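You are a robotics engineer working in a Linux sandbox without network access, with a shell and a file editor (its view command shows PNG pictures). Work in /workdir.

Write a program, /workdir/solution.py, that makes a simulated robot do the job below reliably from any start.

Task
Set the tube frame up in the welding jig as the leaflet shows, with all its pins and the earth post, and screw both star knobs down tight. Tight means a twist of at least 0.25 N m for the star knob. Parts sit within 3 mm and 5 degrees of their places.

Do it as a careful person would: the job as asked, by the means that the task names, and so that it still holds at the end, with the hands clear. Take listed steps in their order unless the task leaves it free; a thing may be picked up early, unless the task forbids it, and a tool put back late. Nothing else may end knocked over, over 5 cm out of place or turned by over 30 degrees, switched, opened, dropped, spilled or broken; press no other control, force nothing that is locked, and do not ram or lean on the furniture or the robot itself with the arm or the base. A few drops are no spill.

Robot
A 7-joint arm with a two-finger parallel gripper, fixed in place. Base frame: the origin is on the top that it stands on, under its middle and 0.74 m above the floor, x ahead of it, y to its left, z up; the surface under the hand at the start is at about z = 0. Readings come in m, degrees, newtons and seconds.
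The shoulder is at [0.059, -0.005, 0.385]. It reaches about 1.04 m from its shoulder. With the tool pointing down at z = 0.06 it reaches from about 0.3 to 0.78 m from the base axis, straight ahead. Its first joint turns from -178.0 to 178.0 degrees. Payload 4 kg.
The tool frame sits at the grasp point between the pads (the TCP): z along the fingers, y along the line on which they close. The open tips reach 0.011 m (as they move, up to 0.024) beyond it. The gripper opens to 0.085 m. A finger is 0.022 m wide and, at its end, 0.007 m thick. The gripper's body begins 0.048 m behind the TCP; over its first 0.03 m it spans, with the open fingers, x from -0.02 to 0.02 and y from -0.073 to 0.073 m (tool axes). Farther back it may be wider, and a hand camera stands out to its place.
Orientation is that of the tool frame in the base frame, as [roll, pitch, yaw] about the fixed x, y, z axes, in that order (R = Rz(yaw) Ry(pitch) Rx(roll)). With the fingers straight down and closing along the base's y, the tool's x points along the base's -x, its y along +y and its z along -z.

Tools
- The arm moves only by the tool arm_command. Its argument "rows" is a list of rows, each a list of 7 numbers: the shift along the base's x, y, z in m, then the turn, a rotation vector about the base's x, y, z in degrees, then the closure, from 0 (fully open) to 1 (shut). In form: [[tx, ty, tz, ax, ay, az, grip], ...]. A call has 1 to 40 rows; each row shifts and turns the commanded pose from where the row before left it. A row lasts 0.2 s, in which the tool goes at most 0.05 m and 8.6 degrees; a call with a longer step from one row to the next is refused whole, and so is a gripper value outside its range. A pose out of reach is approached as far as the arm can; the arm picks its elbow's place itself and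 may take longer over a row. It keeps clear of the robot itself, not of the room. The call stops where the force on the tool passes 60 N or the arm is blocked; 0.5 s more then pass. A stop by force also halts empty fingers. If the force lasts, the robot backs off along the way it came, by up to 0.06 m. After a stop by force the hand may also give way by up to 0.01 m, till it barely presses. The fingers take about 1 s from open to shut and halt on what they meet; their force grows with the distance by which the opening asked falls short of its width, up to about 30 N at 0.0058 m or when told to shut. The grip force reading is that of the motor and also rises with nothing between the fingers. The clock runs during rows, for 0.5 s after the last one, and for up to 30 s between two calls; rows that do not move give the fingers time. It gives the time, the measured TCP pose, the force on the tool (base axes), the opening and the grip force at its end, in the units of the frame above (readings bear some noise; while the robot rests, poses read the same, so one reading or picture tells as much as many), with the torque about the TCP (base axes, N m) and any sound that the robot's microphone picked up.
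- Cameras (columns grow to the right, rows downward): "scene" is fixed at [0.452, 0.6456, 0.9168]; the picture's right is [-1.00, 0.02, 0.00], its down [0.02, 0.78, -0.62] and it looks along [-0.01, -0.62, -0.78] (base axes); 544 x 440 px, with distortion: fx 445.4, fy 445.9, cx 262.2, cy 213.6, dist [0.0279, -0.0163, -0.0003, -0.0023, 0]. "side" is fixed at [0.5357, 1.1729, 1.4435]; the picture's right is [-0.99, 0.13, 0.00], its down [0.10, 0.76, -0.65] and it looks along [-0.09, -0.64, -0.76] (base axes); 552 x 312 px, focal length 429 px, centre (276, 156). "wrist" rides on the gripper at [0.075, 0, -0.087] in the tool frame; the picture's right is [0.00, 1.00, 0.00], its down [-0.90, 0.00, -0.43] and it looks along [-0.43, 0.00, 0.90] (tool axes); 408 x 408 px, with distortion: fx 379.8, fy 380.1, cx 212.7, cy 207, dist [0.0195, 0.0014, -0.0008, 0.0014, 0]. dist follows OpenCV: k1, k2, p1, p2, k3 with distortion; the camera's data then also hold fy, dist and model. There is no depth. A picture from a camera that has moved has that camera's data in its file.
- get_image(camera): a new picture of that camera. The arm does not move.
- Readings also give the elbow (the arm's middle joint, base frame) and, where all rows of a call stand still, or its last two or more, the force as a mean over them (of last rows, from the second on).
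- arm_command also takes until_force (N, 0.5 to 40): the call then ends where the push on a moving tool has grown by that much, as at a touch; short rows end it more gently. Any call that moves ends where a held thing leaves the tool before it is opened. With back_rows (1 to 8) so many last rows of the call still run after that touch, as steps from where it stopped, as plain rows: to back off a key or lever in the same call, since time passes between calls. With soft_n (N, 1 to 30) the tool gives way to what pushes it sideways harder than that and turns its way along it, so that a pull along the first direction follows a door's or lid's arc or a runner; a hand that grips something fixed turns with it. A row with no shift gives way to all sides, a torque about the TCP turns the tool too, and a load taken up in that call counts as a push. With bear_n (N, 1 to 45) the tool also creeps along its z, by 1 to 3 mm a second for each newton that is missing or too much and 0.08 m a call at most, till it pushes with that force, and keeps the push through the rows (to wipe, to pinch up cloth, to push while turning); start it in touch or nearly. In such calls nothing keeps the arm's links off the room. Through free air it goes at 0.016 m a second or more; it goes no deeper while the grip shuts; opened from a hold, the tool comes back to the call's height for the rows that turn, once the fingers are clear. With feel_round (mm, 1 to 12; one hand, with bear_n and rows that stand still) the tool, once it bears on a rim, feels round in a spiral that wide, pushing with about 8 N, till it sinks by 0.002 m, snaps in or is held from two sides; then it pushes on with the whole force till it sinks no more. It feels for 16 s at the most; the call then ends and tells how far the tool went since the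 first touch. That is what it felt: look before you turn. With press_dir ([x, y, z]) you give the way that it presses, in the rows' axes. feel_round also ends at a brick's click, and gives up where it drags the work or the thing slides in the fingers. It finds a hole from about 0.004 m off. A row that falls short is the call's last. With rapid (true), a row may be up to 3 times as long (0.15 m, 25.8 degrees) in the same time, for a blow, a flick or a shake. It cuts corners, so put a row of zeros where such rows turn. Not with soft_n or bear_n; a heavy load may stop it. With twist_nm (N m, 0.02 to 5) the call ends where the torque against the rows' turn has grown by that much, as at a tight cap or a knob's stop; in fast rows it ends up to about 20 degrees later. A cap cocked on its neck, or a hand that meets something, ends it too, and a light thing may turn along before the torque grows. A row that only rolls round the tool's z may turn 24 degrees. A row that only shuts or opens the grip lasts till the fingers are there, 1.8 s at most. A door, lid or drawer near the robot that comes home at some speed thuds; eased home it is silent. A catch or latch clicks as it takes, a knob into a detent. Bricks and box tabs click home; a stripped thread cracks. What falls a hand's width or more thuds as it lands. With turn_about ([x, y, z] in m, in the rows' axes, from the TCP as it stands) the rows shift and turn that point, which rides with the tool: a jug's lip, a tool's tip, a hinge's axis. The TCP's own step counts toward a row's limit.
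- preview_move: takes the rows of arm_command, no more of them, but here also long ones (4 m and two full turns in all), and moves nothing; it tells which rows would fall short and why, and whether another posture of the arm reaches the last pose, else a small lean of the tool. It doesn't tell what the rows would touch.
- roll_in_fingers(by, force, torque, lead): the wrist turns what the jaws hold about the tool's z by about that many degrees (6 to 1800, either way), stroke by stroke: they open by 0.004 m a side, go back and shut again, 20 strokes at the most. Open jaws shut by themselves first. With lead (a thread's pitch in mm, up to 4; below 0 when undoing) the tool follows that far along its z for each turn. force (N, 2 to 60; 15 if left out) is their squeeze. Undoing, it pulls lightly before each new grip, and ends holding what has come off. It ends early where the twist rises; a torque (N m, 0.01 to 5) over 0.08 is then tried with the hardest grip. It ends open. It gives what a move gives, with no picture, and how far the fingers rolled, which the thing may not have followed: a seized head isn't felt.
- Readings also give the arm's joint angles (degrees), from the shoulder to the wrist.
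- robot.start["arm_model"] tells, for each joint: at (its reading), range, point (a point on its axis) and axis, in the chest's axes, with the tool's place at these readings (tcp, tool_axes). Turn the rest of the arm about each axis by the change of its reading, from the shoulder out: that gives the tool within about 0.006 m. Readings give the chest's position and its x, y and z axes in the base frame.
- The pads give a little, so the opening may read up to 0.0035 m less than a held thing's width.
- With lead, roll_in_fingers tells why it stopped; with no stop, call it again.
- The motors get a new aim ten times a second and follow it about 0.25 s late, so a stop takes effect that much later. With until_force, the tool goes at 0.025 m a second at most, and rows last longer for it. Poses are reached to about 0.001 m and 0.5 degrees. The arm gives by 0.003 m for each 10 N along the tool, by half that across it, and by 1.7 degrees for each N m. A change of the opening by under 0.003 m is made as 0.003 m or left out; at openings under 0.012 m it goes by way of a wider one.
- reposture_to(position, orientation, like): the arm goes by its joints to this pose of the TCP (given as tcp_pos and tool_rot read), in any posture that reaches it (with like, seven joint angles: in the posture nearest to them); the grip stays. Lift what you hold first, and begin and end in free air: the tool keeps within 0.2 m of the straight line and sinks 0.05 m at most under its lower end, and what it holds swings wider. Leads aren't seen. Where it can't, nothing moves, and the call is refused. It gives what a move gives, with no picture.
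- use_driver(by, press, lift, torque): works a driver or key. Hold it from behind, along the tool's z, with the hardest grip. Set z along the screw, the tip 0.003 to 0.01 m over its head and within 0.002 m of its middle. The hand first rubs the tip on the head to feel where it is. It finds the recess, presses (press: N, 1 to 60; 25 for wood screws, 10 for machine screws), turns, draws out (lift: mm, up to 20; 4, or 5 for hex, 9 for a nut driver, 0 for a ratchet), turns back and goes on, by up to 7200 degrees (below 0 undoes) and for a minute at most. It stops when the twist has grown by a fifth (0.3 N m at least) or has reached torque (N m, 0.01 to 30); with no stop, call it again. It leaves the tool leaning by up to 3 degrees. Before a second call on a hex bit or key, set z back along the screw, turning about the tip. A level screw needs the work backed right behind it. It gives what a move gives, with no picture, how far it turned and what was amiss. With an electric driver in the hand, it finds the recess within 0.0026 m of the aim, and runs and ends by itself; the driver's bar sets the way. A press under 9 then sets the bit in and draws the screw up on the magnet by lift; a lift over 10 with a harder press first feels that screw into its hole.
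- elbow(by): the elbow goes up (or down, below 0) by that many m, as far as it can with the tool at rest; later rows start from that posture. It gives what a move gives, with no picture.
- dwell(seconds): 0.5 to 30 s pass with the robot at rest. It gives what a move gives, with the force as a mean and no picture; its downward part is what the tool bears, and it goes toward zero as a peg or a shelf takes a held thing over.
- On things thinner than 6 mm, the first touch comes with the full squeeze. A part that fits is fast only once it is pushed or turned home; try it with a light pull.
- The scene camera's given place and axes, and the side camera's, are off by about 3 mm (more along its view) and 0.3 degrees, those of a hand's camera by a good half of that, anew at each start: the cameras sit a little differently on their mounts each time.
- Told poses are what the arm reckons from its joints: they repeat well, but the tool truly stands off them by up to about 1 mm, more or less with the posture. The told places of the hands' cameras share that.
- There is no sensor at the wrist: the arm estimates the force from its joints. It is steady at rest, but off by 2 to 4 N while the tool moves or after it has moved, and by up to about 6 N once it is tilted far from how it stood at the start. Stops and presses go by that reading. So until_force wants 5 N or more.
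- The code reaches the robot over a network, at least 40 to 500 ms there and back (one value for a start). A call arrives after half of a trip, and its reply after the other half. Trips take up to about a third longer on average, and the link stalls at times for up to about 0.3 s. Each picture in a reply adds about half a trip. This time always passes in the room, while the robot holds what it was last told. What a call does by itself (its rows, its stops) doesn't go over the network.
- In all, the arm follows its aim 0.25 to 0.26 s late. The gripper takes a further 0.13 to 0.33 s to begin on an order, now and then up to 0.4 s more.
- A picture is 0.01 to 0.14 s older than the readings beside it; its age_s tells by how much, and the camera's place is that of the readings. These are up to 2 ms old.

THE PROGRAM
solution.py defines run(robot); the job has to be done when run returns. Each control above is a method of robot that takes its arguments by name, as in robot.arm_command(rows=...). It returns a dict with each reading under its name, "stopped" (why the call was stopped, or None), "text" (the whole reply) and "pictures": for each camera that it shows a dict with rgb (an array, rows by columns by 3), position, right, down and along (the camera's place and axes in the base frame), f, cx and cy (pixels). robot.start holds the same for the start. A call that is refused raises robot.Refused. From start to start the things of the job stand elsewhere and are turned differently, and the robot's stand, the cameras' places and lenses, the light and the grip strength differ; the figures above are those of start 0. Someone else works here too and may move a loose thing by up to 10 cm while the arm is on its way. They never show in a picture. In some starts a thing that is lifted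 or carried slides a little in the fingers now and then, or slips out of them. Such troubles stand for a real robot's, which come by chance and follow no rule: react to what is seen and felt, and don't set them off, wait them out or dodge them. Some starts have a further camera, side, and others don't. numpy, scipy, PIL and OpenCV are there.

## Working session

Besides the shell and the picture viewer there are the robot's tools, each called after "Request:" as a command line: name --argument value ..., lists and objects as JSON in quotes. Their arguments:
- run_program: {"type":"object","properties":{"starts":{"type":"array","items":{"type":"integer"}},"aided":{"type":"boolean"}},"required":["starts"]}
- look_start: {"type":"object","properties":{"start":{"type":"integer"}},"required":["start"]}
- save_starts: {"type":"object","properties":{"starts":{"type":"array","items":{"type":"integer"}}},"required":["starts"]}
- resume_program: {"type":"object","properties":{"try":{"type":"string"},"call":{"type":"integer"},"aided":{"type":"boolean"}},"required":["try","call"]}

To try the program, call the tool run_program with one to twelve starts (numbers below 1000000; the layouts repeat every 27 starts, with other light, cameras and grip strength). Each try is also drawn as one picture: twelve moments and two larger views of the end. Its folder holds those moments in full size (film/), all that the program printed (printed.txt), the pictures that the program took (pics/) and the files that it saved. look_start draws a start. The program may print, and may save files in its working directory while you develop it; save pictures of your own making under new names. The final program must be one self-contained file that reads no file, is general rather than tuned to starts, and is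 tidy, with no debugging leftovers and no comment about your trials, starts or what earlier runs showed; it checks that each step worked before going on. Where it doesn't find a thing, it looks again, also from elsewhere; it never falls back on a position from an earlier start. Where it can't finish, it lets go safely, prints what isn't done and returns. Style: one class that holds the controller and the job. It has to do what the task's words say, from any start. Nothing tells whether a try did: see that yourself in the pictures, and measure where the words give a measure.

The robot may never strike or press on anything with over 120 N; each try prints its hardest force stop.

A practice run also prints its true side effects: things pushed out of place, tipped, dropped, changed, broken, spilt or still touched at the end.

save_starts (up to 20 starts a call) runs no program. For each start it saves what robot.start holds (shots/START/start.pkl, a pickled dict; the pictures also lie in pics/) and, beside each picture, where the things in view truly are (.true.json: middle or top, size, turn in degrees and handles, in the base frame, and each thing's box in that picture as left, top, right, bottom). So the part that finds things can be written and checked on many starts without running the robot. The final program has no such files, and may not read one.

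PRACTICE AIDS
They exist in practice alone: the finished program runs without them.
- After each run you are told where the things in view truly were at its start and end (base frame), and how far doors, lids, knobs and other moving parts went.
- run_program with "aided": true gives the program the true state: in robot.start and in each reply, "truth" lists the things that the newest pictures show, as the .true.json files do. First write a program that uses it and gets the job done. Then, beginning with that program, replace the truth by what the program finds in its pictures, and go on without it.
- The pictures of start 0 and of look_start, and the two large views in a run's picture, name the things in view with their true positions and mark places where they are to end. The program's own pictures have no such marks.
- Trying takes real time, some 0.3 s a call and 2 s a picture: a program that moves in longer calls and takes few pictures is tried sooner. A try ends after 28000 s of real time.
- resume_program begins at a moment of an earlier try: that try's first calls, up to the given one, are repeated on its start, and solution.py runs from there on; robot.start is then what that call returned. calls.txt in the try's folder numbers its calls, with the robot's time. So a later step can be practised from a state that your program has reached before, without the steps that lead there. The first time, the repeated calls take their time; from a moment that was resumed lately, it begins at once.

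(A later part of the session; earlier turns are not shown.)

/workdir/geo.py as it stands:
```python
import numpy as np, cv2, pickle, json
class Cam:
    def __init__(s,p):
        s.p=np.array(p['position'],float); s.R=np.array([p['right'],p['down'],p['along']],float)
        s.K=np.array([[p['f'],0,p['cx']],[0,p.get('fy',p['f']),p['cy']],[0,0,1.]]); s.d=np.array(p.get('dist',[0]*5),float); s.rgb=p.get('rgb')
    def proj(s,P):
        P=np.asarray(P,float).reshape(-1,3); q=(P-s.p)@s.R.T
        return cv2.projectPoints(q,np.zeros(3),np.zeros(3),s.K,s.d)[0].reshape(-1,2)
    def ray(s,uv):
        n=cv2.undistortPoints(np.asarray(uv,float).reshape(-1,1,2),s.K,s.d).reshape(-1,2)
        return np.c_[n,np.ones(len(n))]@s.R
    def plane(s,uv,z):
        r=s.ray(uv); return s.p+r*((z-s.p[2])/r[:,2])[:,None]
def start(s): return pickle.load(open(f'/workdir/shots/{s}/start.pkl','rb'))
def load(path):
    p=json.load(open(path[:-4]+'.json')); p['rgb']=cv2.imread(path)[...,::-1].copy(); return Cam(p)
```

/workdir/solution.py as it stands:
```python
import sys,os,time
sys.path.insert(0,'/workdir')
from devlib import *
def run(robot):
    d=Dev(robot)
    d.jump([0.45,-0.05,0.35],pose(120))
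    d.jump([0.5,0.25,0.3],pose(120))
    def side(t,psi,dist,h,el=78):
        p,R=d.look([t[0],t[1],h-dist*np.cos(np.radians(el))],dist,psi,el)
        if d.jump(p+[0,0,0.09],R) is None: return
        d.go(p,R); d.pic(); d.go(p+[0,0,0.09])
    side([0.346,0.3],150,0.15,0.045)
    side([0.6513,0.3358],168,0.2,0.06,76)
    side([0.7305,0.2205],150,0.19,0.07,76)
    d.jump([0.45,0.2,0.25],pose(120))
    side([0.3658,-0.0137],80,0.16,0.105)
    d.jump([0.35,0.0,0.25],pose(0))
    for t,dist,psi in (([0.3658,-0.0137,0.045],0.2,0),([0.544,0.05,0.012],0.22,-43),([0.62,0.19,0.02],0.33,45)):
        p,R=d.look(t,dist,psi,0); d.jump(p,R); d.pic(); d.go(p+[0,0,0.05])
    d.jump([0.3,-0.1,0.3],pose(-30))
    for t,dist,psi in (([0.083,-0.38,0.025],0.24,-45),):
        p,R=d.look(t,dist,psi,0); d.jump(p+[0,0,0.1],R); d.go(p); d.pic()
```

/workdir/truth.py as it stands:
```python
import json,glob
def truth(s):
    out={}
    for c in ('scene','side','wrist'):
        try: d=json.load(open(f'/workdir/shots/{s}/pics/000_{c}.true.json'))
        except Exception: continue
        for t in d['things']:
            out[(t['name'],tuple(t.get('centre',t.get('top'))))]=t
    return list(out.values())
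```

View /workdir/v/a.png

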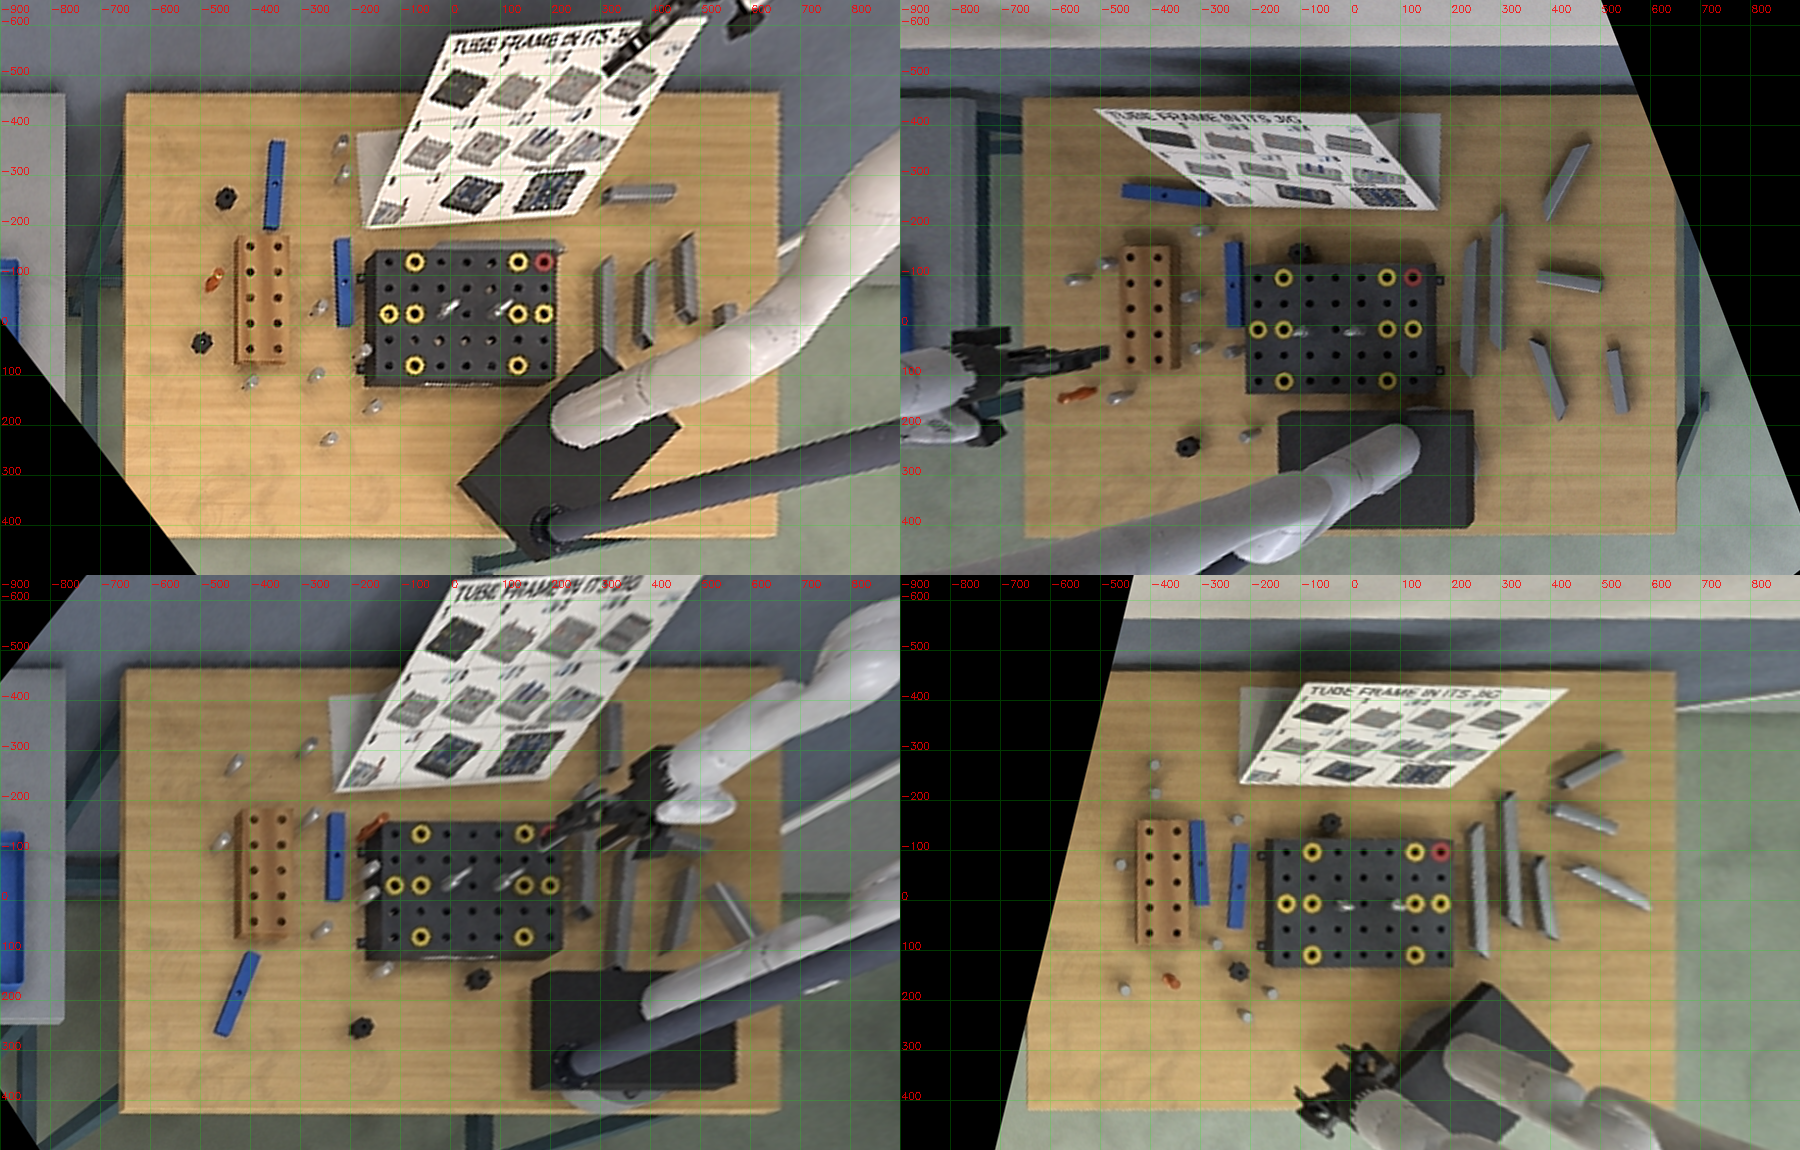

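```bash
mkdir -p /workdir/src; cd /workdir
cat > src/a_head.py <<'E'
"""Sets a tube frame up in a welding jig: pins, tubes, clamp bars, star knobs, earth post.

Lengths are in metres and angles in degrees. A pose is a 4 x 4 matrix in the base frame.
A part's own frame has its origin in the middle of its foot, z up and x along its length.
A solid is a convex body, given as rows of planes (nx, ny, nz, d) with n . p + d <= 0 inside.
"""
import itertools
import math
from types import SimpleNamespace as Record

import cv2
import numpy as np
from scipy.spatial.transform import Rotation

MM = 0.001
UP = np.array([0.0, 0.0, 1.0])

# The jig, in its own frame: the origin is the middle of its top, the red ring is at +x, +y.
JIG_SIZE = np.array([350, 250, 40]) * MM
OUTER_PINS = np.array([(100, -100), (-100, -100), (100, 100), (-100, 100)]) * MM
INNER_PINS = np.array([(100, 0), (150, 0), (-100, 0), (-150, 0)]) * MM
EARTH_HOLE = np.array([150, 100]) * MM
STUDS = np.array([(50, 0), (-50, 0)]) * MM
STUD_TOP, PITCH = 50 * MM, 1.5 * MM
HOLE_RADIUS, RING_RADIUS = 8 * MM, 17 * MM

# Round parts as (radius, height) along their outline; long parts as (length, width, height).
PROFILES = {
    "pin": np.array([(6, 0), (7.9, 2), (7.9, 19), (12, 19), (12, 34.5), (9, 39)]) * MM,
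    "post": np.array([(6, 0), (7.9, 2), (7.9, 11), (12, 11), (12, 21), (9, 21), (9, 53),
                      (11, 53), (11, 59), (9, 61)]) * MM,
    "knob": np.array([(11, 0), (11, 10), (20, 10), (20, 26)]) * MM,
    "stud": np.array([(12, 0), (12, 20), (9, 24), (5, 24), (5, 50)]) * MM,
}
BLOCKS = {
    "long": np.array([274, 25, 25]) * MM,
    "short": np.array([174, 25, 25]) * MM,
    "cross": np.array([124, 25, 25]) * MM,
    "bar": np.array([170, 28, 12]) * MM,
    "rack": np.array([245, 100, 25]) * MM,
}
MITRED = ("long", "short")
LEAFLET_WIDTH, LEAFLET_LENGTH, LEAFLET_LEAN, LEAFLET_DEPTH = 0.42, 0.30, 30.0, 0.19

FULL_GAP = 0.0852
PLANES = 14


def pose(place=(0, 0, 0), yaw=0.0, pitch=0.0, roll=0.0):
    """The pose at a place, turned by Rz(yaw) Ry(pitch) Rx(roll)."""
    out = np.eye(4)
    out[:3, :3] = Rotation.from_euler("xyz", [roll, pitch, yaw], degrees=True).as_matrix()
    out[:len(place), 3] = place
    return out


def shifted(frame, shift):
    out = frame.copy()
    out[:3, 3] += shift
    return out


def carry(frame, points):
    """Points given in a frame, in that frame's parent."""
    return np.asarray(points) @ frame[:3, :3].T + frame[:3, 3]


def invert(frame):
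    out = np.eye(4)
    out[:3, :3] = frame[:3, :3].T
    out[:3, 3] = -frame[:3, :3].T @ frame[:3, 3]
    return out


def turn_between(a, b):
    """The rotation vector about the base's axes that turns pose a into pose b."""
    return Rotation.from_matrix(b[:3, :3] @ a[:3, :3].T).as_rotvec(degrees=True)


def bearing(vector):
    return math.degrees(math.atan2(vector[1], vector[0]))


def heading(angle):
    return np.array([math.cos(math.radians(angle)), math.sin(math.radians(angle)), 0.0])


def wrap(angle):
    return (angle + 180) % 360 - 180


def norm(vectors):
    return np.linalg.norm(vectors, axis=-1)


def unit(vectors):
    return vectors / np.maximum(norm(vectors), 1e-12)[..., None]


class Setback(Exception):
    """A step did not work; the message says why."""


class JigSetter:
    """The controller and the job."""

E
cat > src/b_body.py <<'E'
    # ------------------------------------------------------------------ shapes and clearance

    @staticmethod
    def prism(outline, bottom, top, frame=np.eye(4)):
        """The solid over a convex, anticlockwise outline."""
        outline = np.asarray(outline, float)
        along = unit(np.roll(outline, -1, 0) - outline)
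        out = np.c_[along[:, 1], -along[:, 0]]
        planes = np.tile([0.0, 0.0, 1.0, -top], (PLANES, 1))
        planes[1] = 0, 0, -1, bottom
        planes[2:2 + len(out)] = np.c_[out, np.zeros(len(out)), -(out * outline).sum(1)]
        return planes @ invert(frame)

    def box(self, low, high, frame=np.eye(4)):
        outline = [low[:2], (high[0], low[1]), high[:2], (low[0], high[1])]
        return self.prism(outline, low[2], high[2], frame)

    def drum(self, radius, bottom, top, frame=np.eye(4)):
        angles = np.arange(PLANES - 2) * 2 * np.pi / (PLANES - 2)
        return self.prism(1.02 * radius * np.c_[np.cos(angles), np.sin(angles)], bottom, top, frame)

    @staticmethod
    def outline(kind):
        """A long part seen from above; a mitred tube has its longer side at +y."""
        x, y = BLOCKS[kind][:2] / 2
        cut = 2 * y if kind in MITRED else 0
        return np.array([(cut - x, -y), (x - cut, -y), (x, y), (-x, y)])

    def solids(self, kind, frame):
        """The solids that a thing consists of."""
        if kind in PROFILES:
            steps = itertools.pairwise(PROFILES[kind])
            return [self.drum(max(a[0], b[0]), a[1], b[1], frame) for a, b in steps if b[1] > a[1]]
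        if kind in BLOCKS:
            return [self.prism(self.outline(kind), 0, BLOCKS[kind][2], frame)]
        if kind == "leaflet":
            half = LEAFLET_WIDTH / 2
            return [self.box((-half, 0, 0), (half, LEAFLET_DEPTH, 0.004), frame),
                    self.box((-half, 0, 0), (half, 0.1, LEAFLET_LENGTH),
                             frame @ pose(roll=-LEAFLET_LEAN))]
        x, y, height = JIG_SIZE * (0.5, 0.5, 1)
        tabs = [self.box((-x - 0.018, side - 0.011, -height), (x + 0.018, side + 0.011, 0.009 - height),
                         frame) for side in (-0.09, 0.09)]
        studs = [solid for stud in STUDS for solid in self.solids("stud", frame @ pose(stud))]
        return [self.box((-x, -y, -height), (x, y, 0), frame)] + tabs + studs

    def stand(self):
        """The robot's own plate, pedestal, column and pole."""
        return [self.box((-0.1, -0.137, 0.068), (0.122, 0.213, 0.102)),
                self.drum(0.125, 0, 0.07),
                self.drum(0.052, 0.1, 0.43, pose(self.shoulder[:2])),
                self.drum(0.035, 0.1, 1.6, pose((-0.06, 0.17)))]

    def obstacles(self, without=(), margin_of_doubt=True):
        """All solids known to stand in the way."""
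        found = self.stand()
        for thing in self.things:
            if not any(thing is other for other in without):
                grown = (0, 0, 0, thing.doubt if margin_of_doubt else 0)
                found += [solid - grown for solid in self.solids(thing.kind, thing.pose)]
        return np.array(found)

    def skin(self, kind):
        """Points on a part's surface, in its own frame."""
        if kind in PROFILES:
            ring = np.array([heading(angle) for angle in range(0, 360, 30)])
            return np.vstack([ring * radius + UP * z for radius, z in PROFILES[kind]])
        corners = self.outline(kind)
        rim = np.vstack([np.linspace(a, b, int(norm(b - a) / 0.012) + 2)
                         for a, b in zip(corners, np.roll(corners, -1, 0))])
        return np.vstack([np.c_[rim, np.full(len(rim), z)] for z in (0, BLOCKS[kind][2])])

    @staticmethod
    def tip_reach(gap):
        """How far the finger tips stand out beyond the TCP at an opening."""
        return math.sqrt(0.05715 ** 2 - (gap / 2 - 0.0049) ** 2) - 0.0323

    def hand_balls(self, gap):
        """Balls (x, y, z, radius) in the tool frame that outline the hand and the wrist."""
        tip = self.tip_reach(gap) / MM
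        finger = [(x, y, tip - up, 0) for x in (-11, -5.5, 0, 5.5, 11) for y in (0, 7)
                  for up in (0, 6, 12, 20, 28)]
        finger += [(x, y, tip - up, 0) for x in (-7.5, 0, 7.5)
                   for y, up in ((13, 6), (13, 13), (13.5, 20), (15, 27))]
        finger += [(x, y, tip - up, 5) for x in (-10, 0, 10)
                   for y, up in ((3, 39), (12, 38), (24, 46), (3, 52))]
        finger = np.array(finger, float) + (0, gap / 2 / MM, 0, 0)
        middle = (gap / 2 / MM + 20 + 56) / 2
        side = [(x, y, z, 12) for x in (-7, 7) for y, z in ((middle, -52), (56, -76), (24, -68))]
        side = np.vstack([finger, side])
        body = [(x, y, -58, 10) for x in (-10, 10) for y in (-10, 10)]
        body += [(-42, y, z, 16) for y in (-6, 6) for z in (-95, -115)]
        body += [(80, y, -100, 19) for y in (-8, 8)] + [(55, 0, -112, 14)]
        body += [(62, y, -149, 23) for y in (-26, 0, 26)]
        body += [(0, 0, -z, 46) for z in (125, 160, 200, 240, 280, 310)]
        return np.vstack([side, side * (1, -1, 1, 1), body]) * MM

    def load_balls(self, kind, in_hand):
        points = carry(in_hand, self.skin(kind))
        return np.c_[points, np.zeros(len(points))]

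    def clearance(self, tools, balls, solids, floor=True):
        """For each tool pose, the least distance of the balls from the solids, table and wall."""
        tools = np.asarray(tools).reshape(-1, 4, 4)
        points = (tools[:, None, :3, :3] @ balls[None, :, :3, None])[..., 0] + tools[:, None, :3, 3]
        return self.distance(points, balls[:, 3], solids, floor).min(1)

    def distance(self, points, radii, solids, floor=True):
        """Distances up to 0.05 from balls (poses x balls x 3) to solids, table and wall."""
        least = np.full(points.shape[:2], 0.05)
        if floor:
            least = np.minimum(least, points[..., 2] - radii)
        if self.table is not None:
            off_table = (points @ self.table[2:6, :3].T + self.table[2:6, 3]).max(-1)
            in_own_room = 0.45 - norm(points[..., :2])
            least = np.minimum(least, np.maximum(-off_table, in_own_room) - radii)
        middles = points.mean(1)
        spread = (norm(points - middles[:, None]) + radii).max(1)
        for solid in solids:
            near = (middles @ solid[:, :3].T + solid[:, 3]).max(-1) < spread + 0.05
            if near.any():
                apart = (solid[:, :3] @ points[near].reshape(-1, 3).T + solid[:, 3:]).max(0)
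                least[near] = np.minimum(least[near], apart.reshape(-1, len(radii)) - radii)
        return least

    # ------------------------------------------------------------------ kinematics

    def learn_arm(self):
        start = self.robot.start
        model = start["arm_model"]
        chest = pose(start["chest position"])
        chest[:3, :3] = np.array(start["chest axes"]).T
        self.home = np.array(model["at"])
        self.limits = np.array(model["range"]).T
        self.pivots = carry(chest, model["point"])
        self.axes = unit(np.array(model["axis"]) @ chest[:3, :3].T)
        tool = pose(model["tcp"])
        tool[:3, :3] = Rotation.from_matrix(np.array(model["tool_axes"]).T).as_matrix()
        self.home_tool = chest @ tool
        self.shoulder = np.array([*self.pivots[0, :2], self.pivots[1, 2]])
        joints = [self.shoulder, self.pivots[3], self.pivots[5], self.home_tool[:3, 3]]
        self.links = norm(np.diff(joints, axis=0))

    def forward(self, joints):
        """Tool poses, elbows and wrists for rows of joint angles."""
        joints = np.atleast_2d(joints)
        chain = np.tile(np.eye(4), (len(joints), 1, 1))
        places = []
        for axis, pivot, turn in zip(self.axes, self.pivots, (joints - self.home).T):
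            places.append(chain[:, :3, :3] @ pivot + chain[:, :3, 3])
            step = np.tile(np.eye(4), (len(joints), 1, 1))
            step[:, :3, :3] = Rotation.from_rotvec(turn[:, None] * axis, degrees=True).as_matrix()
            step[:, :3, 3] = pivot - step[:, :3, :3] @ pivot
            chain = chain @ step
        return chain @ self.home_tool, places[3], places[5]

    def in_reach(self, tools):
        """Whether the wrist is neither too near the shoulder nor too far from it."""
        tools = np.asarray(tools)
        span = norm(tools[..., :3, 3] - tools[..., :3, 2] * self.links[2] - self.shoulder)
        return (span > 0.254) & (span < 0.722)

    def postures(self, tool):
        """Joint angles that reach a tool pose, and how awkward each posture is."""
        if not self.in_reach(tool):
            return np.zeros((0, 7)), np.zeros(0)
        upper, fore, hand = self.links
        wrist = tool[:3, 3] - tool[:3, 2] * hand - self.shoulder
        span = norm(wrist)
        bend = math.acos((span ** 2 - upper ** 2 - fore ** 2) / (2 * upper * fore))
        lift = math.atan2(fore * math.sin(bend), upper + fore * math.cos(bend))
        swivel = np.arange(-48, 49, 6) + 0.01
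        aim = Rotation.from_euler("ZY", [math.atan2(wrist[1], wrist[0]), math.acos(wrist[2] / span)])
        arm = (aim * Rotation.from_euler("z", swivel[:, None], degrees=True)
               * Rotation.from_euler("y", -lift))
        rest = ((arm * Rotation.from_euler("y", bend)).inv()
                * Rotation.from_matrix(tool[:3, :3] @ np.diag([-1.0, -1.0, 1.0])))

        def both_ways(turns):
            m = turns.as_matrix()
            angles = np.degrees([np.arctan2(m[:, 1, 2], m[:, 0, 2]), np.arccos(m[:, 2, 2].clip(-1, 1)),
                                 np.arctan2(m[:, 2, 1], -m[:, 2, 0])]).T
            return angles, angles * (1, -1, 1) + (180, 0, 180)

        bends = np.full(len(swivel), math.degrees(bend))
        joints = np.vstack([np.c_[a, bends, b] for a in both_ways(arm) for b in both_ways(rest)])
        joints = wrap(joints * (1, 1, -1, 1, -1, 1, -1))
        spare = np.array([8, 8, 8, 0, 12, 8, 14])
        fine = ((joints > self.limits[0] + spare) & (joints < self.limits[1] - spare)).all(1)
        fine &= np.abs(joints[:, 2]) < 100
        awkward = ((np.tile(swivel, 4) / 30) ** 2 + (joints[:, 2] / 70) ** 2
                   + (joints[:, 4] / 90) ** 2 + (joints[:, 6] / 125) ** 4)
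        return joints[fine], awkward[fine]

    def path_clearance(self, joints, balls, solids):
        """The least clearance of hand, load and arm in each of these postures."""
        tools, elbows, wrists = self.forward(joints)
        shares = np.linspace(0.2, 1, 5)[:, None]
        links = np.concatenate([self.shoulder + (elbows - self.shoulder)[:, None] * shares[1:],
                                elbows[:, None] + (wrists - elbows)[:, None] * shares[:-1]], 1)
        arm = self.distance(links, np.full(links.shape[1], 0.05), solids).min(1)
        return np.minimum(arm, self.clearance(tools, balls, solids))

    def route(self, goal):
        """Postures that lead from the present one to a tool pose, clear of everything."""
        balls = self.hand_balls(self.gap)
        if self.held:
            balls = np.vstack([balls, self.load_balls(self.held.kind, self.held.in_hand)])
        solids = self.obstacles()
        here = np.array(self.reading["joint angles"])

        def free(a, b):
            steps = np.linspace(a, b, int(np.abs(b - a).max() / 2.5) + 3)
            room = self.path_clearance(steps, balls, solids)
            return room.min() >= min(0.02, room[0] - 0.001, room[-1] - 0.001)

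        def lifted(joints):
            tool = self.forward(joints)[0][0]
            out = unit((tool[:3, 3] - self.shoulder) * (1, 1, 0))
            middle = self.shoulder * (1, 1, 0) + out * 0.4 - tool[:3, 3] * (1, 1, 0)
            stops = [None]
            for rise, share in ((0.07, 0), (0.14, 0.3), (0.26, 0.7)):
                found, _ = self.postures(shifted(tool, UP * rise + middle * share))
                if len(found):
                    stop = found[np.argmin(np.abs(found - joints).sum(1))]
                    if free(joints, stop):
                        stops.append(stop)
            return stops

        ends, awkward = self.postures(goal)
        if len(ends):
            fine = self.path_clearance(ends, balls[-1:], solids) > 0.01
            ends, awkward = ends[fine], awkward[fine]
        order = np.argsort(awkward + np.abs(ends - here).sum(1) / 150)
        if len(order) and free(here, ends[order[0]]):
            return [ends[order[0]]]
        starts = lifted(here)
        for end in ends[order[:12:4]]:
            pairs = itertools.product(enumerate(starts), enumerate(lifted(end)))
            for (_, first), (_, last) in sorted(pairs, key=lambda pair: pair[0][0] + pair[1][0]):
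                if free(here if first is None else first, end if last is None else last):
                    return [stop for stop in (first, last, end) if stop is not None]
        raise Setback("no clear way to the place")

E
cat > src/c_move.py <<'E'
    # ------------------------------------------------------------------ moving

    def note(self, reading):
        self.reading = reading
        self.tool = pose(reading["tcp_pos"], *reading["tool_rot"][::-1])
        self.gap = reading["finger_gap"]
        return reading

    def command(self, rows, **options):
        rows = [[float(value) for value in row] + [float(self.closure)] for row in rows]
        try:
            return self.note(self.robot.arm_command(rows=rows, **options))
        except self.robot.Refused as refusal:
            raise Setback(f"a move was refused: {refusal}") from None

    def line(self, goal, step=0.02, rest=0, **options):
        """Moves straight to a pose. Tells whether it got there without a stop."""
        shift, turn = goal[:3, 3] - self.aim[:3, 3], turn_between(self.aim, goal)
        count = min(36, math.ceil(max(norm(shift) / step, norm(turn) / 5, 1)))
        rows = [np.r_[shift, turn] / count] * count + [np.zeros(6)] * rest
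        reading = self.command(rows, **options)
        arrived = not reading["stopped"] and norm(self.tool[:3, 3] - goal[:3, 3]) < 0.004
        self.aim = goal if arrived else self.tool
        return arrived

    def travel(self, goal):
        """Goes to a pose in free air, by the joints, round whatever stands in the way."""
        for stop in self.route(goal):
            here = np.array(self.reading["joint angles"])
            count = math.ceil(max(np.abs(stop - here) / (60, 60, 60, 60, 90, 60, 360)))
            for joints in np.linspace(here, stop, max(count, 1) + 1)[1:]:
                self.repose(self.forward(joints)[0][0] if joints is not stop else goal, joints)
        if norm(self.aim[:3, 3] - goal[:3, 3]) > 0.001:
            self.line(goal)

    def repose(self, tool, joints):
        angles = Rotation.from_matrix(tool[:3, :3]).as_euler("xyz", degrees=True)
        try:
            self.note(self.robot.reposture_to(position=tool[:3, 3].tolist(),
                                              orientation=angles.tolist(), like=joints.tolist()))
        except self.robot.Refused as refusal:
            raise Setback(f"a posture was refused: {refusal}") from None
        if self.reading["stopped"]:
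            self.aim = self.tool
            raise Setback(f"the arm was stopped: {self.reading['stopped']}")
        self.aim = tool

    def set_gap(self, gap):
        self.closure = min(1.0, max(0.0, 1 - gap / FULL_GAP))
        self.command([np.zeros(6)])

E
python3 - <<'E'
import re
p='/workdir/src/c_move.py'; s=open(p).read()
old=s[s.index("        for stop in self.route(goal):"):s.index("    def repose(")]
new='''        here = np.array(self.reading["joint angles"])
        stops = []
        for stop in self.route(goal):
            count = math.ceil(max(np.abs(stop - here) / (60, 60, 60, 60, 90, 60, 360)))
            stops += list(np.linspace(here, stop, max(count, 1) + 1)[1:])
            here = stop
        for stop in stops[:-1]:
            self.repose(self.forward(stop)[0][0], stop)
        self.repose(goal, stops[-1])

'''
open(p,'w').write(s.replace(old,new))
E
cat > src/d_view.py <<'E'
    # ------------------------------------------------------------------ pictures

    def make_view(self, picture, on_hand):
        """A picture with its camera. A hand camera's view also keeps the tool's pose."""
        told = pose(picture["position"])
        axes = np.array([picture["right"], picture["down"], picture["along"]]).T
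        told[:3, :3] = Rotation.from_matrix(axes).as_matrix()
        rgb = np.asarray(picture["rgb"], np.float32)
        view = Record(rgb=rgb, told=told, camera=told, tool=None, gap=self.gap,
                      focal=np.array([picture["f"], picture.get("fy", picture["f"])]),
                      centre=np.array([picture["cx"], picture["cy"]]),
                      dist=np.array(picture.get("dist", np.zeros(5)), float))
        if on_hand:
            view.tool = told @ invert(self.told_mount) if self.told_mount is not None else self.home_tool
            view.camera = told @ self.mount_error
        return view

    def snap(self, camera="wrist"):
        picture = self.robot.get_image(camera=camera)["pictures"][camera]
        return self.make_view(picture, camera == "wrist")

    @staticmethod
    def project(view, points, camera=None):
        """Pixels of points; those outside the lens's field land far off the picture."""
        local = carry(invert(view.camera if camera is None else camera), points)
        depth = np.maximum(local[..., 2], 1e-4)
        x, y = local[..., 0] / depth, local[..., 1] / depth
        k1, k2, p1, p2, k3 = view.dist
        r2 = np.minimum(x * x + y * y, 1.0)
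        swell = 1 + r2 * (k1 + r2 * (k2 + r2 * k3))
        bent = np.stack([x * swell + 2 * p1 * x * y + p2 * (r2 + 2 * x * x),
                         y * swell + p1 * (r2 + 2 * y * y) + 2 * p2 * x * y], -1)
        return (bent * view.focal + view.centre).clip(-5000, 5000)

    @staticmethod
    def cast(view, pixels, height):
        """Where the rays through pixels meet a level plane."""
        matrix = np.array([[view.focal[0], 0, view.centre[0]], [0, view.focal[1], view.centre[1]],
                           [0, 0, 1]])
        flat = cv2.undistortPoints(np.asarray(pixels, float).reshape(-1, 1, 2), matrix, view.dist)
        rays = np.c_[flat[:, 0], np.ones(len(flat))] @ view.camera[:3, :3].T
        eye = view.camera[:3, 3]
        return eye + rays * ((height - eye[2]) / np.minimum(rays[:, 2], -1e-6))[:, None]

    @staticmethod
    def sample(image, pixels, outside=0.0):
        """An image's values at pixels, given as rows x columns x 2."""
        pixels = pixels.astype(np.float32)
        return cv2.remap(image, pixels[..., 0], pixels[..., 1], cv2.INTER_LINEAR,
                         borderMode=cv2.BORDER_CONSTANT, borderValue=(outside,) * 4)

    @staticmethod
    def grid(frame, low, high, step, height):
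        """A level grid of points, rows along a frame's y and columns along its x."""
        x, y = np.meshgrid(np.arange(low[0], high[0], step), np.arange(low[1], high[1], step))
        points = carry(frame, np.stack([x, y, np.zeros_like(x)], -1))
        points[..., 2] = height
        return points

    def camera_at(self, target, distance, side, slant):
        """The tool pose whose camera looks at a target, slanted from above towards a bearing.

        The camera's bracket points towards that bearing too.
        """
        camera = pose(target, side, slant) @ pose((0, 0, distance), yaw=-90, roll=180)
        return camera @ invert(self.told_mount)

    # ------------------------------------------------------------------ the jig and the table

    def spot_jig(self, view):
        """The jig's rough pose from the pattern of its yellow rings, or None."""
        step = 0.002
        points = self.grid(np.eye(4), (-0.4, -0.9), (0.9, 0.9), step, JIG_SIZE[2])
        flat = self.sample(view.rgb, self.project(view, points)) + 12
        radius = np.hypot(*np.mgrid[-13:14, -13:14]) * step

        def ringed(image):
            ring, round_it, hole = [cv2.filter2D(image, -1, (mask / mask.sum()).astype(np.float32))
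                                    for mask in ((radius > 0.0105) & (radius < 0.0165),
                                                 (radius > 0.02) & (radius < 0.025), radius < 0.007)]
            return ring - np.maximum(round_it, hole)

        yellow = ringed((flat[..., 0] + flat[..., 1]) / 2 - flat[..., 2])
        red = ringed(flat[..., 0] - flat[..., 1])
        peaks = (yellow == cv2.dilate(yellow, np.ones((15, 15)))) & (yellow > 12)
        rings = points[peaks][np.argsort(-yellow[peaks])[:12]]
        pattern = np.c_[np.vstack([OUTER_PINS, INNER_PINS]), np.zeros(8)]
        best, best_score = None, 5.0
        for (a, b), (c, d) in itertools.product(itertools.permutations(rings, 2),
                                                itertools.combinations(pattern, 2)):
            if abs(norm(b - a) - norm(d - c)) > 0.008 or norm(d - c) < 0.19:
                continue
            jig = pose((a + b) / 2, bearing(b - a) - bearing(d - c)) @ pose(-(c + d) / 2)
            misses = norm(carry(jig, pattern)[:, None] - rings).min(1)
            cell = (carry(jig, [*EARTH_HOLE, 0]) - points[0, 0])[:2] / step
            redness = self.sample(red, cell[None, None])[0, 0]
            score = np.exp(-(misses / 0.006) ** 2).sum() + min(redness, 50) / 100
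            if redness > 8 and score > best_score:
                best, best_score = jig, score
        return best

    def find_table(self, views):
        """The table top as a solid: the wood round the jig, squared to the jig."""
        step, low = 0.005, np.array([-1.1, -0.9])
        points = self.grid(self.jig.pose, low, -low, step, 0.0)
        wood = np.zeros(points.shape[:2], np.uint8)
        for view in views:
            red, green, blue = np.moveaxis(self.sample(view.rgb, self.project(view, points)), -1, 0)
            wood |= (red > green) & (green > 1.17 * blue) & (red > 1.4 * blue + 5)
        wood = cv2.morphologyEx(wood, cv2.MORPH_OPEN, np.ones((5, 5)))
        _, labels, stats, _ = cv2.connectedComponentsWithStats(cv2.dilate(wood, np.ones((13, 13))))
        rows, columns = np.nonzero(wood & (labels == 1 + np.argmax(stats[1:, cv2.CC_STAT_AREA])))
        first, last = np.percentile(np.c_[columns, rows], (0.3, 99.7), axis=0) * step + low
        return self.box((*first, -1), (*last, 2), self.jig.pose)

    def on_table(self, points, margin=0.0):
        return (points @ self.table[2:6, :3].T + self.table[2:6, 3]).max(-1) < -margin

    def survey_poses(self):
        """Tool poses high above the table from which the hand camera sees all of it."""
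        middle = bearing(self.jig.pose[:3, 3] - self.shoulder)
        found = []
        for radius, height, slant, spacing in ((0.3, 0.5, 0, 36), (0.6, 0.5, -12, -24)):
            for side in middle + np.arange(-5, 6) * spacing:
                eye = self.shoulder * (1, 1, 0) + heading(side) * radius
                target = eye - heading(side) * height * math.tan(math.radians(slant))
                if self.on_table(eye, 0.04):
                    found.append(self.camera_at(target, norm(eye + UP * height - target), side, slant))
        return found

E
cat > src/z_job.py <<'E'
    # ------------------------------------------------------------------ the job

    def __init__(self, robot):
        self.robot = robot
        self.note(robot.start)
        self.aim = self.tool
        self.closure = 0.0
        self.things = []
        self.held = self.table = self.jig = self.told_mount = None
        self.mount_error = np.eye(4)
        self.learn_arm()
        first = self.make_view(robot.start["pictures"]["wrist"], True)
        self.told_mount = invert(self.home_tool) @ first.told
E
cat > build.sh <<'E'
#!/bin/bash
cd /workdir; cat src/[a-z]_*.py > lib.py
if [ -n "$1" ]; then cat lib.py dev/$1.py > solution.py; else cat lib.py > solution.py; fi
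python3 -m py_compile solution.py
E
chmod +x build.sh; mkdir -p dev; cat > dev/survey.py <<'E'


def run(robot):
    import pickle, time
    j = JigSetter(robot)
    fixed = [j.make_view(p, False) for k, p in robot.start["pictures"].items() if k != "wrist"]
    jig = next(x for x in map(j.spot_jig, fixed) if x is not None)
    j.jig = Record(kind="jig", pose=jig, doubt=0.0); j.things.append(j.jig)
    j.things.append(Record(kind="leaflet", pose=jig @ pose((0, 0.215, -0.04)), doubt=0.02))
    j.table = j.find_table(fixed[:1])
    views = []; t0 = time.time()
    for k, T in enumerate(j.survey_poses()):
        try:
            j.travel(T)
        except Setback as e:
            print('skip', k, e); continue
        views.append(j.snap()); views[-1].tag = 's'
    out = bearing(jig[:3, 3] - j.shoulder)
    for side, slant, dist in ((0, 20, 0.3), (120, 25, 0.3), (-120, 25, 0.3), (60, 10, 0.4), (-60, 35, 0.25)):
        T = j.camera_at(jig[:3, 3] + heading(out) * 0.04, dist, out + side, slant)
        try:
            j.travel(T)
        except Setback as e:
            print('skip cal', side, e); continue
        views.append(j.snap()); views[-1].tag = 'c'
    for v in views + fixed: v.rgb = v.rgb.astype(np.uint8)
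    pickle.dump(dict(views=views, fixed=fixed, jig=jig, table=j.table, mount=j.told_mount), open('survey.pkl', 'wb'))
    print('views', len(views), 'real', round(time.time() - t0))
E
./build.sh survey; cat > off.py <<'E'
import importlib, numpy as np, cv2, pickle, json, glob
from lib import *
import lib
from geo import start
from truth import truth
np.set_printoptions(precision=4,suppress=True,linewidth=200)
class Fake:
    class Refused(Exception): pass
    def __init__(s,k): s.start=start(k)
def setter(k): return JigSetter(Fake(k))
E
python3 - <<'E'
from off import *
import time
for s in range(27):
    j=setter(s); t0=time.time()
    fixed=[j.make_view(p,False) for k,p in j.robot.start['pictures'].items() if k!='wrist']
    js=[j.spot_jig(v) for v in fixed]; jig=next(x for x in js if x is not None)
    j.jig=Record(kind='jig',pose=jig,doubt=0.); j.things=[j.jig]
    j.table=j.find_table(fixed[:1]); t=j.table@jig
    P=j.survey_poses(); ok=0
    for T in P:
        try: r=j.route(T); j.reading=dict(j.reading); j.reading['joint angles']=r[-1]; ok+=1
        except Setback as e: pass
    print(s,[x is not None for x in js],jig[:2,3],t[2:6,3],len(P),ok,round(time.time()-t0,1))
print(j.told_mount)
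E
```

```text
0 [True, True] [ 0.3299 -0.0524] [-0.415 -0.64  -0.455 -0.645] 13 13 0.4
1 [True, False] [0.272 0.154] [-0.425 -0.64  -0.45  -0.655] 13 12 0.3
2 [True, False] [0.32  0.158] [-0.41  -0.64  -0.455 -0.645] 12 12 0.3
3 [False, True] [ 0.3737 -0.0877] [-0.425 -0.645 -0.445 -0.64 ] 12 12 0.3
4 [True, False] [0.3259 0.0971] [-0.42  -0.645 -0.455 -0.635] 13 13 0.3
5 [True, False] [0.3159 0.0971] [-0.41  -0.635 -0.45  -0.65 ] 13 13 0.4
6 [True, False] [ 0.336 -0.044] [-0.415 -0.63  -0.455 -0.645] 13 13 0.3
7 [True, True] [0.329  0.1904] [-0.415 -0.64  -0.45  -0.655] 13 12 0.3
8 [True, False] [ 0.3628 -0.091 ] [-0.42 -0.64 -0.45 -0.65] 12 12 0.3
9 [True, True] [0.2628 0.155 ] [-0.41  -0.65  -0.455 -0.645] 13 12 0.3
10 [True, True] [0.279 0.154] [-0.415 -0.635 -0.45  -0.645] 13 12 0.3
11 [True, False] [0.3228 0.1437] [-0.415 -0.64  -0.455 -0.66 ] 12 12 0.4
12 [True, True] [ 0.2967 -0.0848] [-0.42  -0.635 -0.455 -0.65 ] 14 14 0.4
13 [True, False] [0.4086 0.0318] [-0.42 -0.63 -0.45 -0.65] 12 12 0.3
14 [True, False] [ 0.3739 -0.0864] [-0.415  -0.6393 -0.455  -0.64  ] 12 12 0.3
15 [True, False] [0.3191 0.1852] [-0.42  -0.645 -0.455 -0.655] 13 12 0.3
16 [True, False] [ 0.378  -0.0788] [-0.42   -0.635  -0.4569 -0.63  ] 12 12 0.3Traceback (most recent call last):
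  File "<stdin>", line 6, in <module>
StopIteration
```

```bash
cd /workdir; python3 - <<'E'
p='/workdir/src/d_view.py'; s=open(p).read()
s=s.replace('''    def spot_jig(self, view):''','''    def spot_jig(self, views):''')
s=s.replace('''        flat = self.sample(view.rgb, self.project(view, points)) + 12
        radius''','''        flats = [self.sample(view.rgb, self.project(view, points)) for view in views]
        radius''')
s=s.replace('''        yellow = ringed((flat[..., 0] + flat[..., 1]) / 2 - flat[..., 2])
        red = ringed(flat[..., 0] - flat[..., 1])
''','''        yellow = np.max([ringed(flat[..., :2].mean(-1) - flat[..., 2]) for flat in flats], 0)
        red = np.max([ringed(flat[..., 0] - flat[..., 1]) for flat in flats], 0)
''')
open(p,'w').write(s)
p='/workdir/dev/survey.py'; s=open(p).read()
s=s.replace('''    jig = next(x for x in map(j.spot_jig, fixed) if x is not None)
''','''    first = []
    for side in (0, 40, -40):
        j.travel(j.camera_at(j.shoulder * (1, 1, 0) + heading(side) * 0.3, 0.56, side, 0))
        first.append(j.snap()); first[-1].tag = 'f'
        jig = j.spot_jig(first)
        if jig is not None: break
''').replace("fixed[:1])\n    views = []","fixed[:1] + first)\n    views = first")
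open(p,'w').write(s)
E
./build.sh survey
```

```text
(no output)
```

Request:
run_program --starts '[0,5,6,17]'

```text
start 0: the program ran to its end; ended at 77 s after 38 calls; force stops 0; side effects: none; picture: runs/007_start0/film.png
truly, at the start (base frame, m): short mitred tube middle [0.094, -0.335, 0.013], turned -47.0 degrees; long mitred tube middle [0.381, -0.2, 0.013], turned -134.0 degrees; cross tube middle [-0.068, -0.402, 0.013], turned 139.0 degrees; clamp bar middle [0.544, 0.05, 0.006], turned -43.0 degrees; short mitred tube middle [0.072, -0.426, 0.013], turned -41.0 degrees; long mitred tube middle [0.119, -0.248, 0.013], turned -44.0 degrees; cross tube middle [0.255, -0.479, 0.013], turned 47.0 degrees; clamp bar middle [0.777, 0.012, 0.006], turned 131.0 degrees; stop pin middle [0.421, 0.134, 0.02], turned 75.0 degrees; stop pin middle [0.453, 0.229, 0.02], turned 43.0 degrees; stop pin middle [0.533, 0.331, 0.02], turned -121.0 degrees; stop pin middle [0.692, -0.085, 0.02], turned 52.0 degrees; stop pin middle [0.739, -0.122, 0.02], turned 40.0 degrees; stop pin middle [0.541, 0.132, 0.02], turned -27.0 degrees; stop pin middle [0.329, 0.196, 0.02], turned 142.0 degrees; stop pin middle [0.346, 0.3, 0.02], turned 56.0 degrees
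truly, at the end (base frame, m): short mitred tube middle [0.094, -0.335, 0.013], turned -47.0 degrees; long mitred tube middle [0.381, -0.2, 0.013], turned -134.0 degrees; cross tube middle [-0.068, -0.402, 0.013], turned 139.0 degrees; clamp bar middle [0.544, 0.05, 0.006], turned -43.0 degrees; short mitred tube middle [0.072, -0.426, 0.013], turned -41.0 degrees; long mitred tube middle [0.119, -0.248, 0.013], turned -44.0 degrees; cross tube middle [0.255, -0.479, 0.013], turned 47.0 degrees; clamp bar middle [0.777, 0.012, 0.006], turned 131.0 degrees; stop pin middle [0.421, 0.134, 0.02], turned 75.0 degrees; stop pin middle [0.453, 0.229, 0.02], turned 43.0 degrees; stop pin middle [0.533, 0.331, 0.02], turned -121.0 degrees; stop pin middle [0.692, -0.085, 0.02], turned 52.0 degrees; stop pin middle [0.739, -0.122, 0.02], turned 40.0 degrees; stop pin middle [0.541, 0.132, 0.02], turned -27.0 degrees; stop pin middle [0.329, 0.196, 0.02], turned 142.0 degrees; stop pin middle [0.346, 0.3, 0.02], turned 56.0 degrees
skip 0 a posture was refused: it found no way there; nothing moved
skip 1 a posture was refused: it found no way there; nothing moved
skip 2 a posture was refused: it found no way there; nothing moved
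skip 3 a posture was refused: it found no way there; nothing moved
skip 4 a posture was refused: it found no way there; nothing moved
skip 5 a posture was refused: it found no way there; nothing moved
skip 6 a posture was refused: it found no way there; nothing moved
views 12 real 45

start 5: the program ran to its end; ended at 79 s after 38 calls; force stops 0; side effects: none; picture: runs/007_start5/film.png
truly, at the start (base frame, m): short mitred tube middle [0.288, -0.281, 0.013], turned -166.0 degrees; long mitred tube middle [0.267, -0.132, 0.013], turned 2.0 degrees; cross tube middle [0.506, -0.347, 0.013], turned 80.0 degrees; clamp bar middle [0.48, 0.247, 0.006], turned -78.0 degrees; short mitred tube middle [0.335, -0.408, 0.013], turned -36.0 degrees; long mitred tube middle [0.348, -0.206, 0.013], turned 0.0 degrees; cross tube middle [0.575, -0.18, 0.013], turned 9.0 degrees; clamp bar middle [0.297, 0.371, 0.006], turned 1.0 degrees; stop pin middle [0.625, 0.386, 0.02], turned -29.0 degrees; stop pin middle [0.151, 0.529, 0.02], turned 141.0 degrees; stop pin middle [0.161, 0.296, 0.02], turned 171.0 degrees; stop pin middle [0.233, 0.583, 0.02], turned 72.0 degrees; stop pin middle [0.582, 0.498, 0.02], turned 70.0 degrees; stop pin middle [0.588, 0.447, 0.02], turned 68.0 degrees; stop pin middle [0.569, 0.392, 0.02], turned 178.0 degrees; stop pin middle [0.358, 0.409, 0.012], turned -2.0 degrees
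truly, at the end (base frame, m): short mitred tube middle [0.288, -0.281, 0.013], turned -166.0 degrees; long mitred tube middle [0.267, -0.132, 0.013], turned 2.0 degrees; cross tube middle [0.506, -0.347, 0.013], turned 80.0 degrees; clamp bar middle [0.48, 0.247, 0.006], turned -78.0 degrees; short mitred tube middle [0.335, -0.408, 0.013], turned -36.0 degrees; long mitred tube middle [0.348, -0.206, 0.013], turned 0.0 degrees; cross tube middle [0.575, -0.18, 0.013], turned 9.0 degrees; clamp bar middle [0.297, 0.371, 0.006], turned 1.0 degrees; stop pin middle [0.625, 0.386, 0.02], turned -29.0 degrees; stop pin middle [0.151, 0.529, 0.02], turned 141.0 degrees; stop pin middle [0.161, 0.296, 0.02], turned 171.0 degrees; stop pin middle [0.233, 0.583, 0.02], turned 72.0 degrees; stop pin middle [0.582, 0.498, 0.02], turned 70.0 degrees; stop pin middle [0.588, 0.447, 0.02], turned 68.0 degrees; stop pin middle [0.569, 0.392, 0.02], turned 178.0 degrees; stop pin middle [0.358, 0.409, 0.012], turned -2.0 degrees
skip 0 a posture was refused: it found no way there; nothing moved
skip 6 a posture was refused: it found no way there; nothing moved
views 17 real 46

start 6: the program ran to its end; ended at 80 s after 38 calls; force stops 0; side effects: none; picture: runs/007_start6/film.png
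truly, at the start (base frame, m): short mitred tube middle [0.064, -0.291, 0.013], turned -42.0 degrees; long mitred tube middle [0.163, -0.213, 0.013], turned -39.0 degrees; cross tube middle [0.281, -0.446, 0.013], turned -136.0 degrees; clamp bar middle [0.55, 0.055, 0.006], turned -45.0 degrees; short mitred tube middle [0.031, -0.328, 0.013], turned -45.0 degrees; long mitred tube middle [0.167, -0.319, 0.013], turned -46.0 degrees; cross tube middle [-0.014, -0.457, 0.013], turned 61.0 degrees; clamp bar middle [0.556, 0.138, 0.006], turned -37.0 degrees; stop pin middle [0.57, 0.431, 0.02], turned -126.0 degrees; stop pin middle [0.504, -0.12, 0.02], turned 83.0 degrees; stop pin middle [0.443, 0.188, 0.02], turned 87.0 degrees; stop pin middle [0.424, 0.37, 0.02], turned -55.0 degrees; stop pin middle [0.707, 0.303, 0.02], turned -39.0 degrees; stop pin middle [0.792, 0.108, 0.02], turned -49.0 degrees; stop pin middle [0.777, 0.002, 0.02], turned -99.0 degrees; stop pin middle [0.766, 0.228, 0.02], turned -146.0 degrees
truly, at the end (base frame, m): short mitred tube middle [0.064, -0.291, 0.013], turned -42.0 degrees; long mitred tube middle [0.163, -0.213, 0.013], turned -39.0 degrees; cross tube middle [0.281, -0.446, 0.013], turned -136.0 degrees; clamp bar middle [0.55, 0.055, 0.006], turned -45.0 degrees; short mitred tube middle [0.031, -0.328, 0.013], turned -45.0 degrees; long mitred tube middle [0.167, -0.319, 0.013], turned -46.0 degrees; cross tube middle [-0.014, -0.457, 0.013], turned 61.0 degrees; clamp bar middle [0.556, 0.138, 0.006], turned -37.0 degrees; stop pin middle [0.57, 0.431, 0.02], turned -126.0 degrees; stop pin middle [0.504, -0.12, 0.02], turned 83.0 degrees; stop pin middle [0.443, 0.188, 0.02], turned 87.0 degrees; stop pin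 middle [0.424, 0.37, 0.02], turned -55.0 degrees; stop pin middle [0.707, 0.303, 0.02], turned -39.0 degrees; stop pin middle [0.792, 0.108, 0.02], turned -49.0 degrees; stop pin middle [0.777, 0.002, 0.02], turned -99.0 degrees; stop pin middle [0.766, 0.228, 0.02], turned -146.0 degrees
skip 0 a posture was refused: it found no way there; nothing moved
skip 1 a posture was refused: it found no way there; nothing moved
skip 2 a posture was refused: it found no way there; nothing moved
skip 3 a posture was refused: it found no way there; nothing moved
skip 4 a posture was refused: it found no way there; nothing moved
views 14 real 47

start 17: the program ran to its end; ended at 74 s after 39 calls; force stops 0; side effects: none; picture: runs/007_start17/film.png
truly, at the start (base frame, m): short mitred tube middle [0.269, -0.249, 0.013], turned -146.0 degrees; long mitred tube middle [0.408, 0.056, 0.013], turned -1.0 degrees; cross tube middle [0.425, -0.123, 0.013], turned -105.0 degrees; clamp bar middle [0.398, 0.539, 0.006], turned -1.0 degrees; short mitred tube middle [0.284, -0.134, 0.013], turned 168.0 degrees; long mitred tube middle [0.291, -0.017, 0.013], turned -5.0 degrees; cross tube middle [0.627, 0.005, 0.013], turned 1.0 degrees; clamp bar middle [0.126, 0.732, 0.006], turned 159.0 degrees; stop pin middle [0.36, 0.488, 0.02], turned 73.0 degrees; stop pin middle [0.568, 0.75, 0.02], turned 155.0 degrees; stop pin middle [0.601, 0.608, 0.02], turned -101.0 degrees; stop pin middle [0.415, 0.777, 0.02], turned -8.0 degrees; stop pin middle [0.466, 0.599, 0.02], turned -153.0 degrees; stop pin middle [0.243, 0.577, 0.02], turned 128.0 degrees; stop pin middle [0.163, 0.46, 0.02], turned 56.0 degrees; stop pin middle [0.31, 0.488, 0.02],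 turned -122.0 degrees
truly, at the end (base frame, m): short mitred tube middle [0.269, -0.249, 0.013], turned -146.0 degrees; long mitred tube middle [0.408, 0.056, 0.013], turned -1.0 degrees; cross tube middle [0.425, -0.123, 0.013], turned -105.0 degrees; clamp bar middle [0.398, 0.539, 0.006], turned -1.0 degrees; short mitred tube middle [0.284, -0.134, 0.013], turned 168.0 degrees; long mitred tube middle [0.291, -0.017, 0.013], turned -5.0 degrees; cross tube middle [0.627, 0.005, 0.013], turned 1.0 degrees; clamp bar middle [0.126, 0.732, 0.006], turned 159.0 degrees; stop pin middle [0.36, 0.488, 0.02], turned 73.0 degrees; stop pin middle [0.568, 0.75, 0.02], turned 155.0 degrees; stop pin middle [0.601, 0.608, 0.02], turned -101.0 degrees; stop pin middle [0.415, 0.777, 0.02], turned -8.0 degrees; stop pin middle [0.466, 0.599, 0.02], turned -153.0 degrees; stop pin middle [0.243, 0.577, 0.02], turned 128.0 degrees; stop pin middle [0.163, 0.46, 0.02], turned 56.0 degrees; stop pin middle [0.31, 0.488, 0.02], turned -122.0 degrees
skip 0 a posture was refused: it found no way there; nothing moved
skip 6 a posture was refused: it found no way there; nothing moved
views 17 real 43
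```

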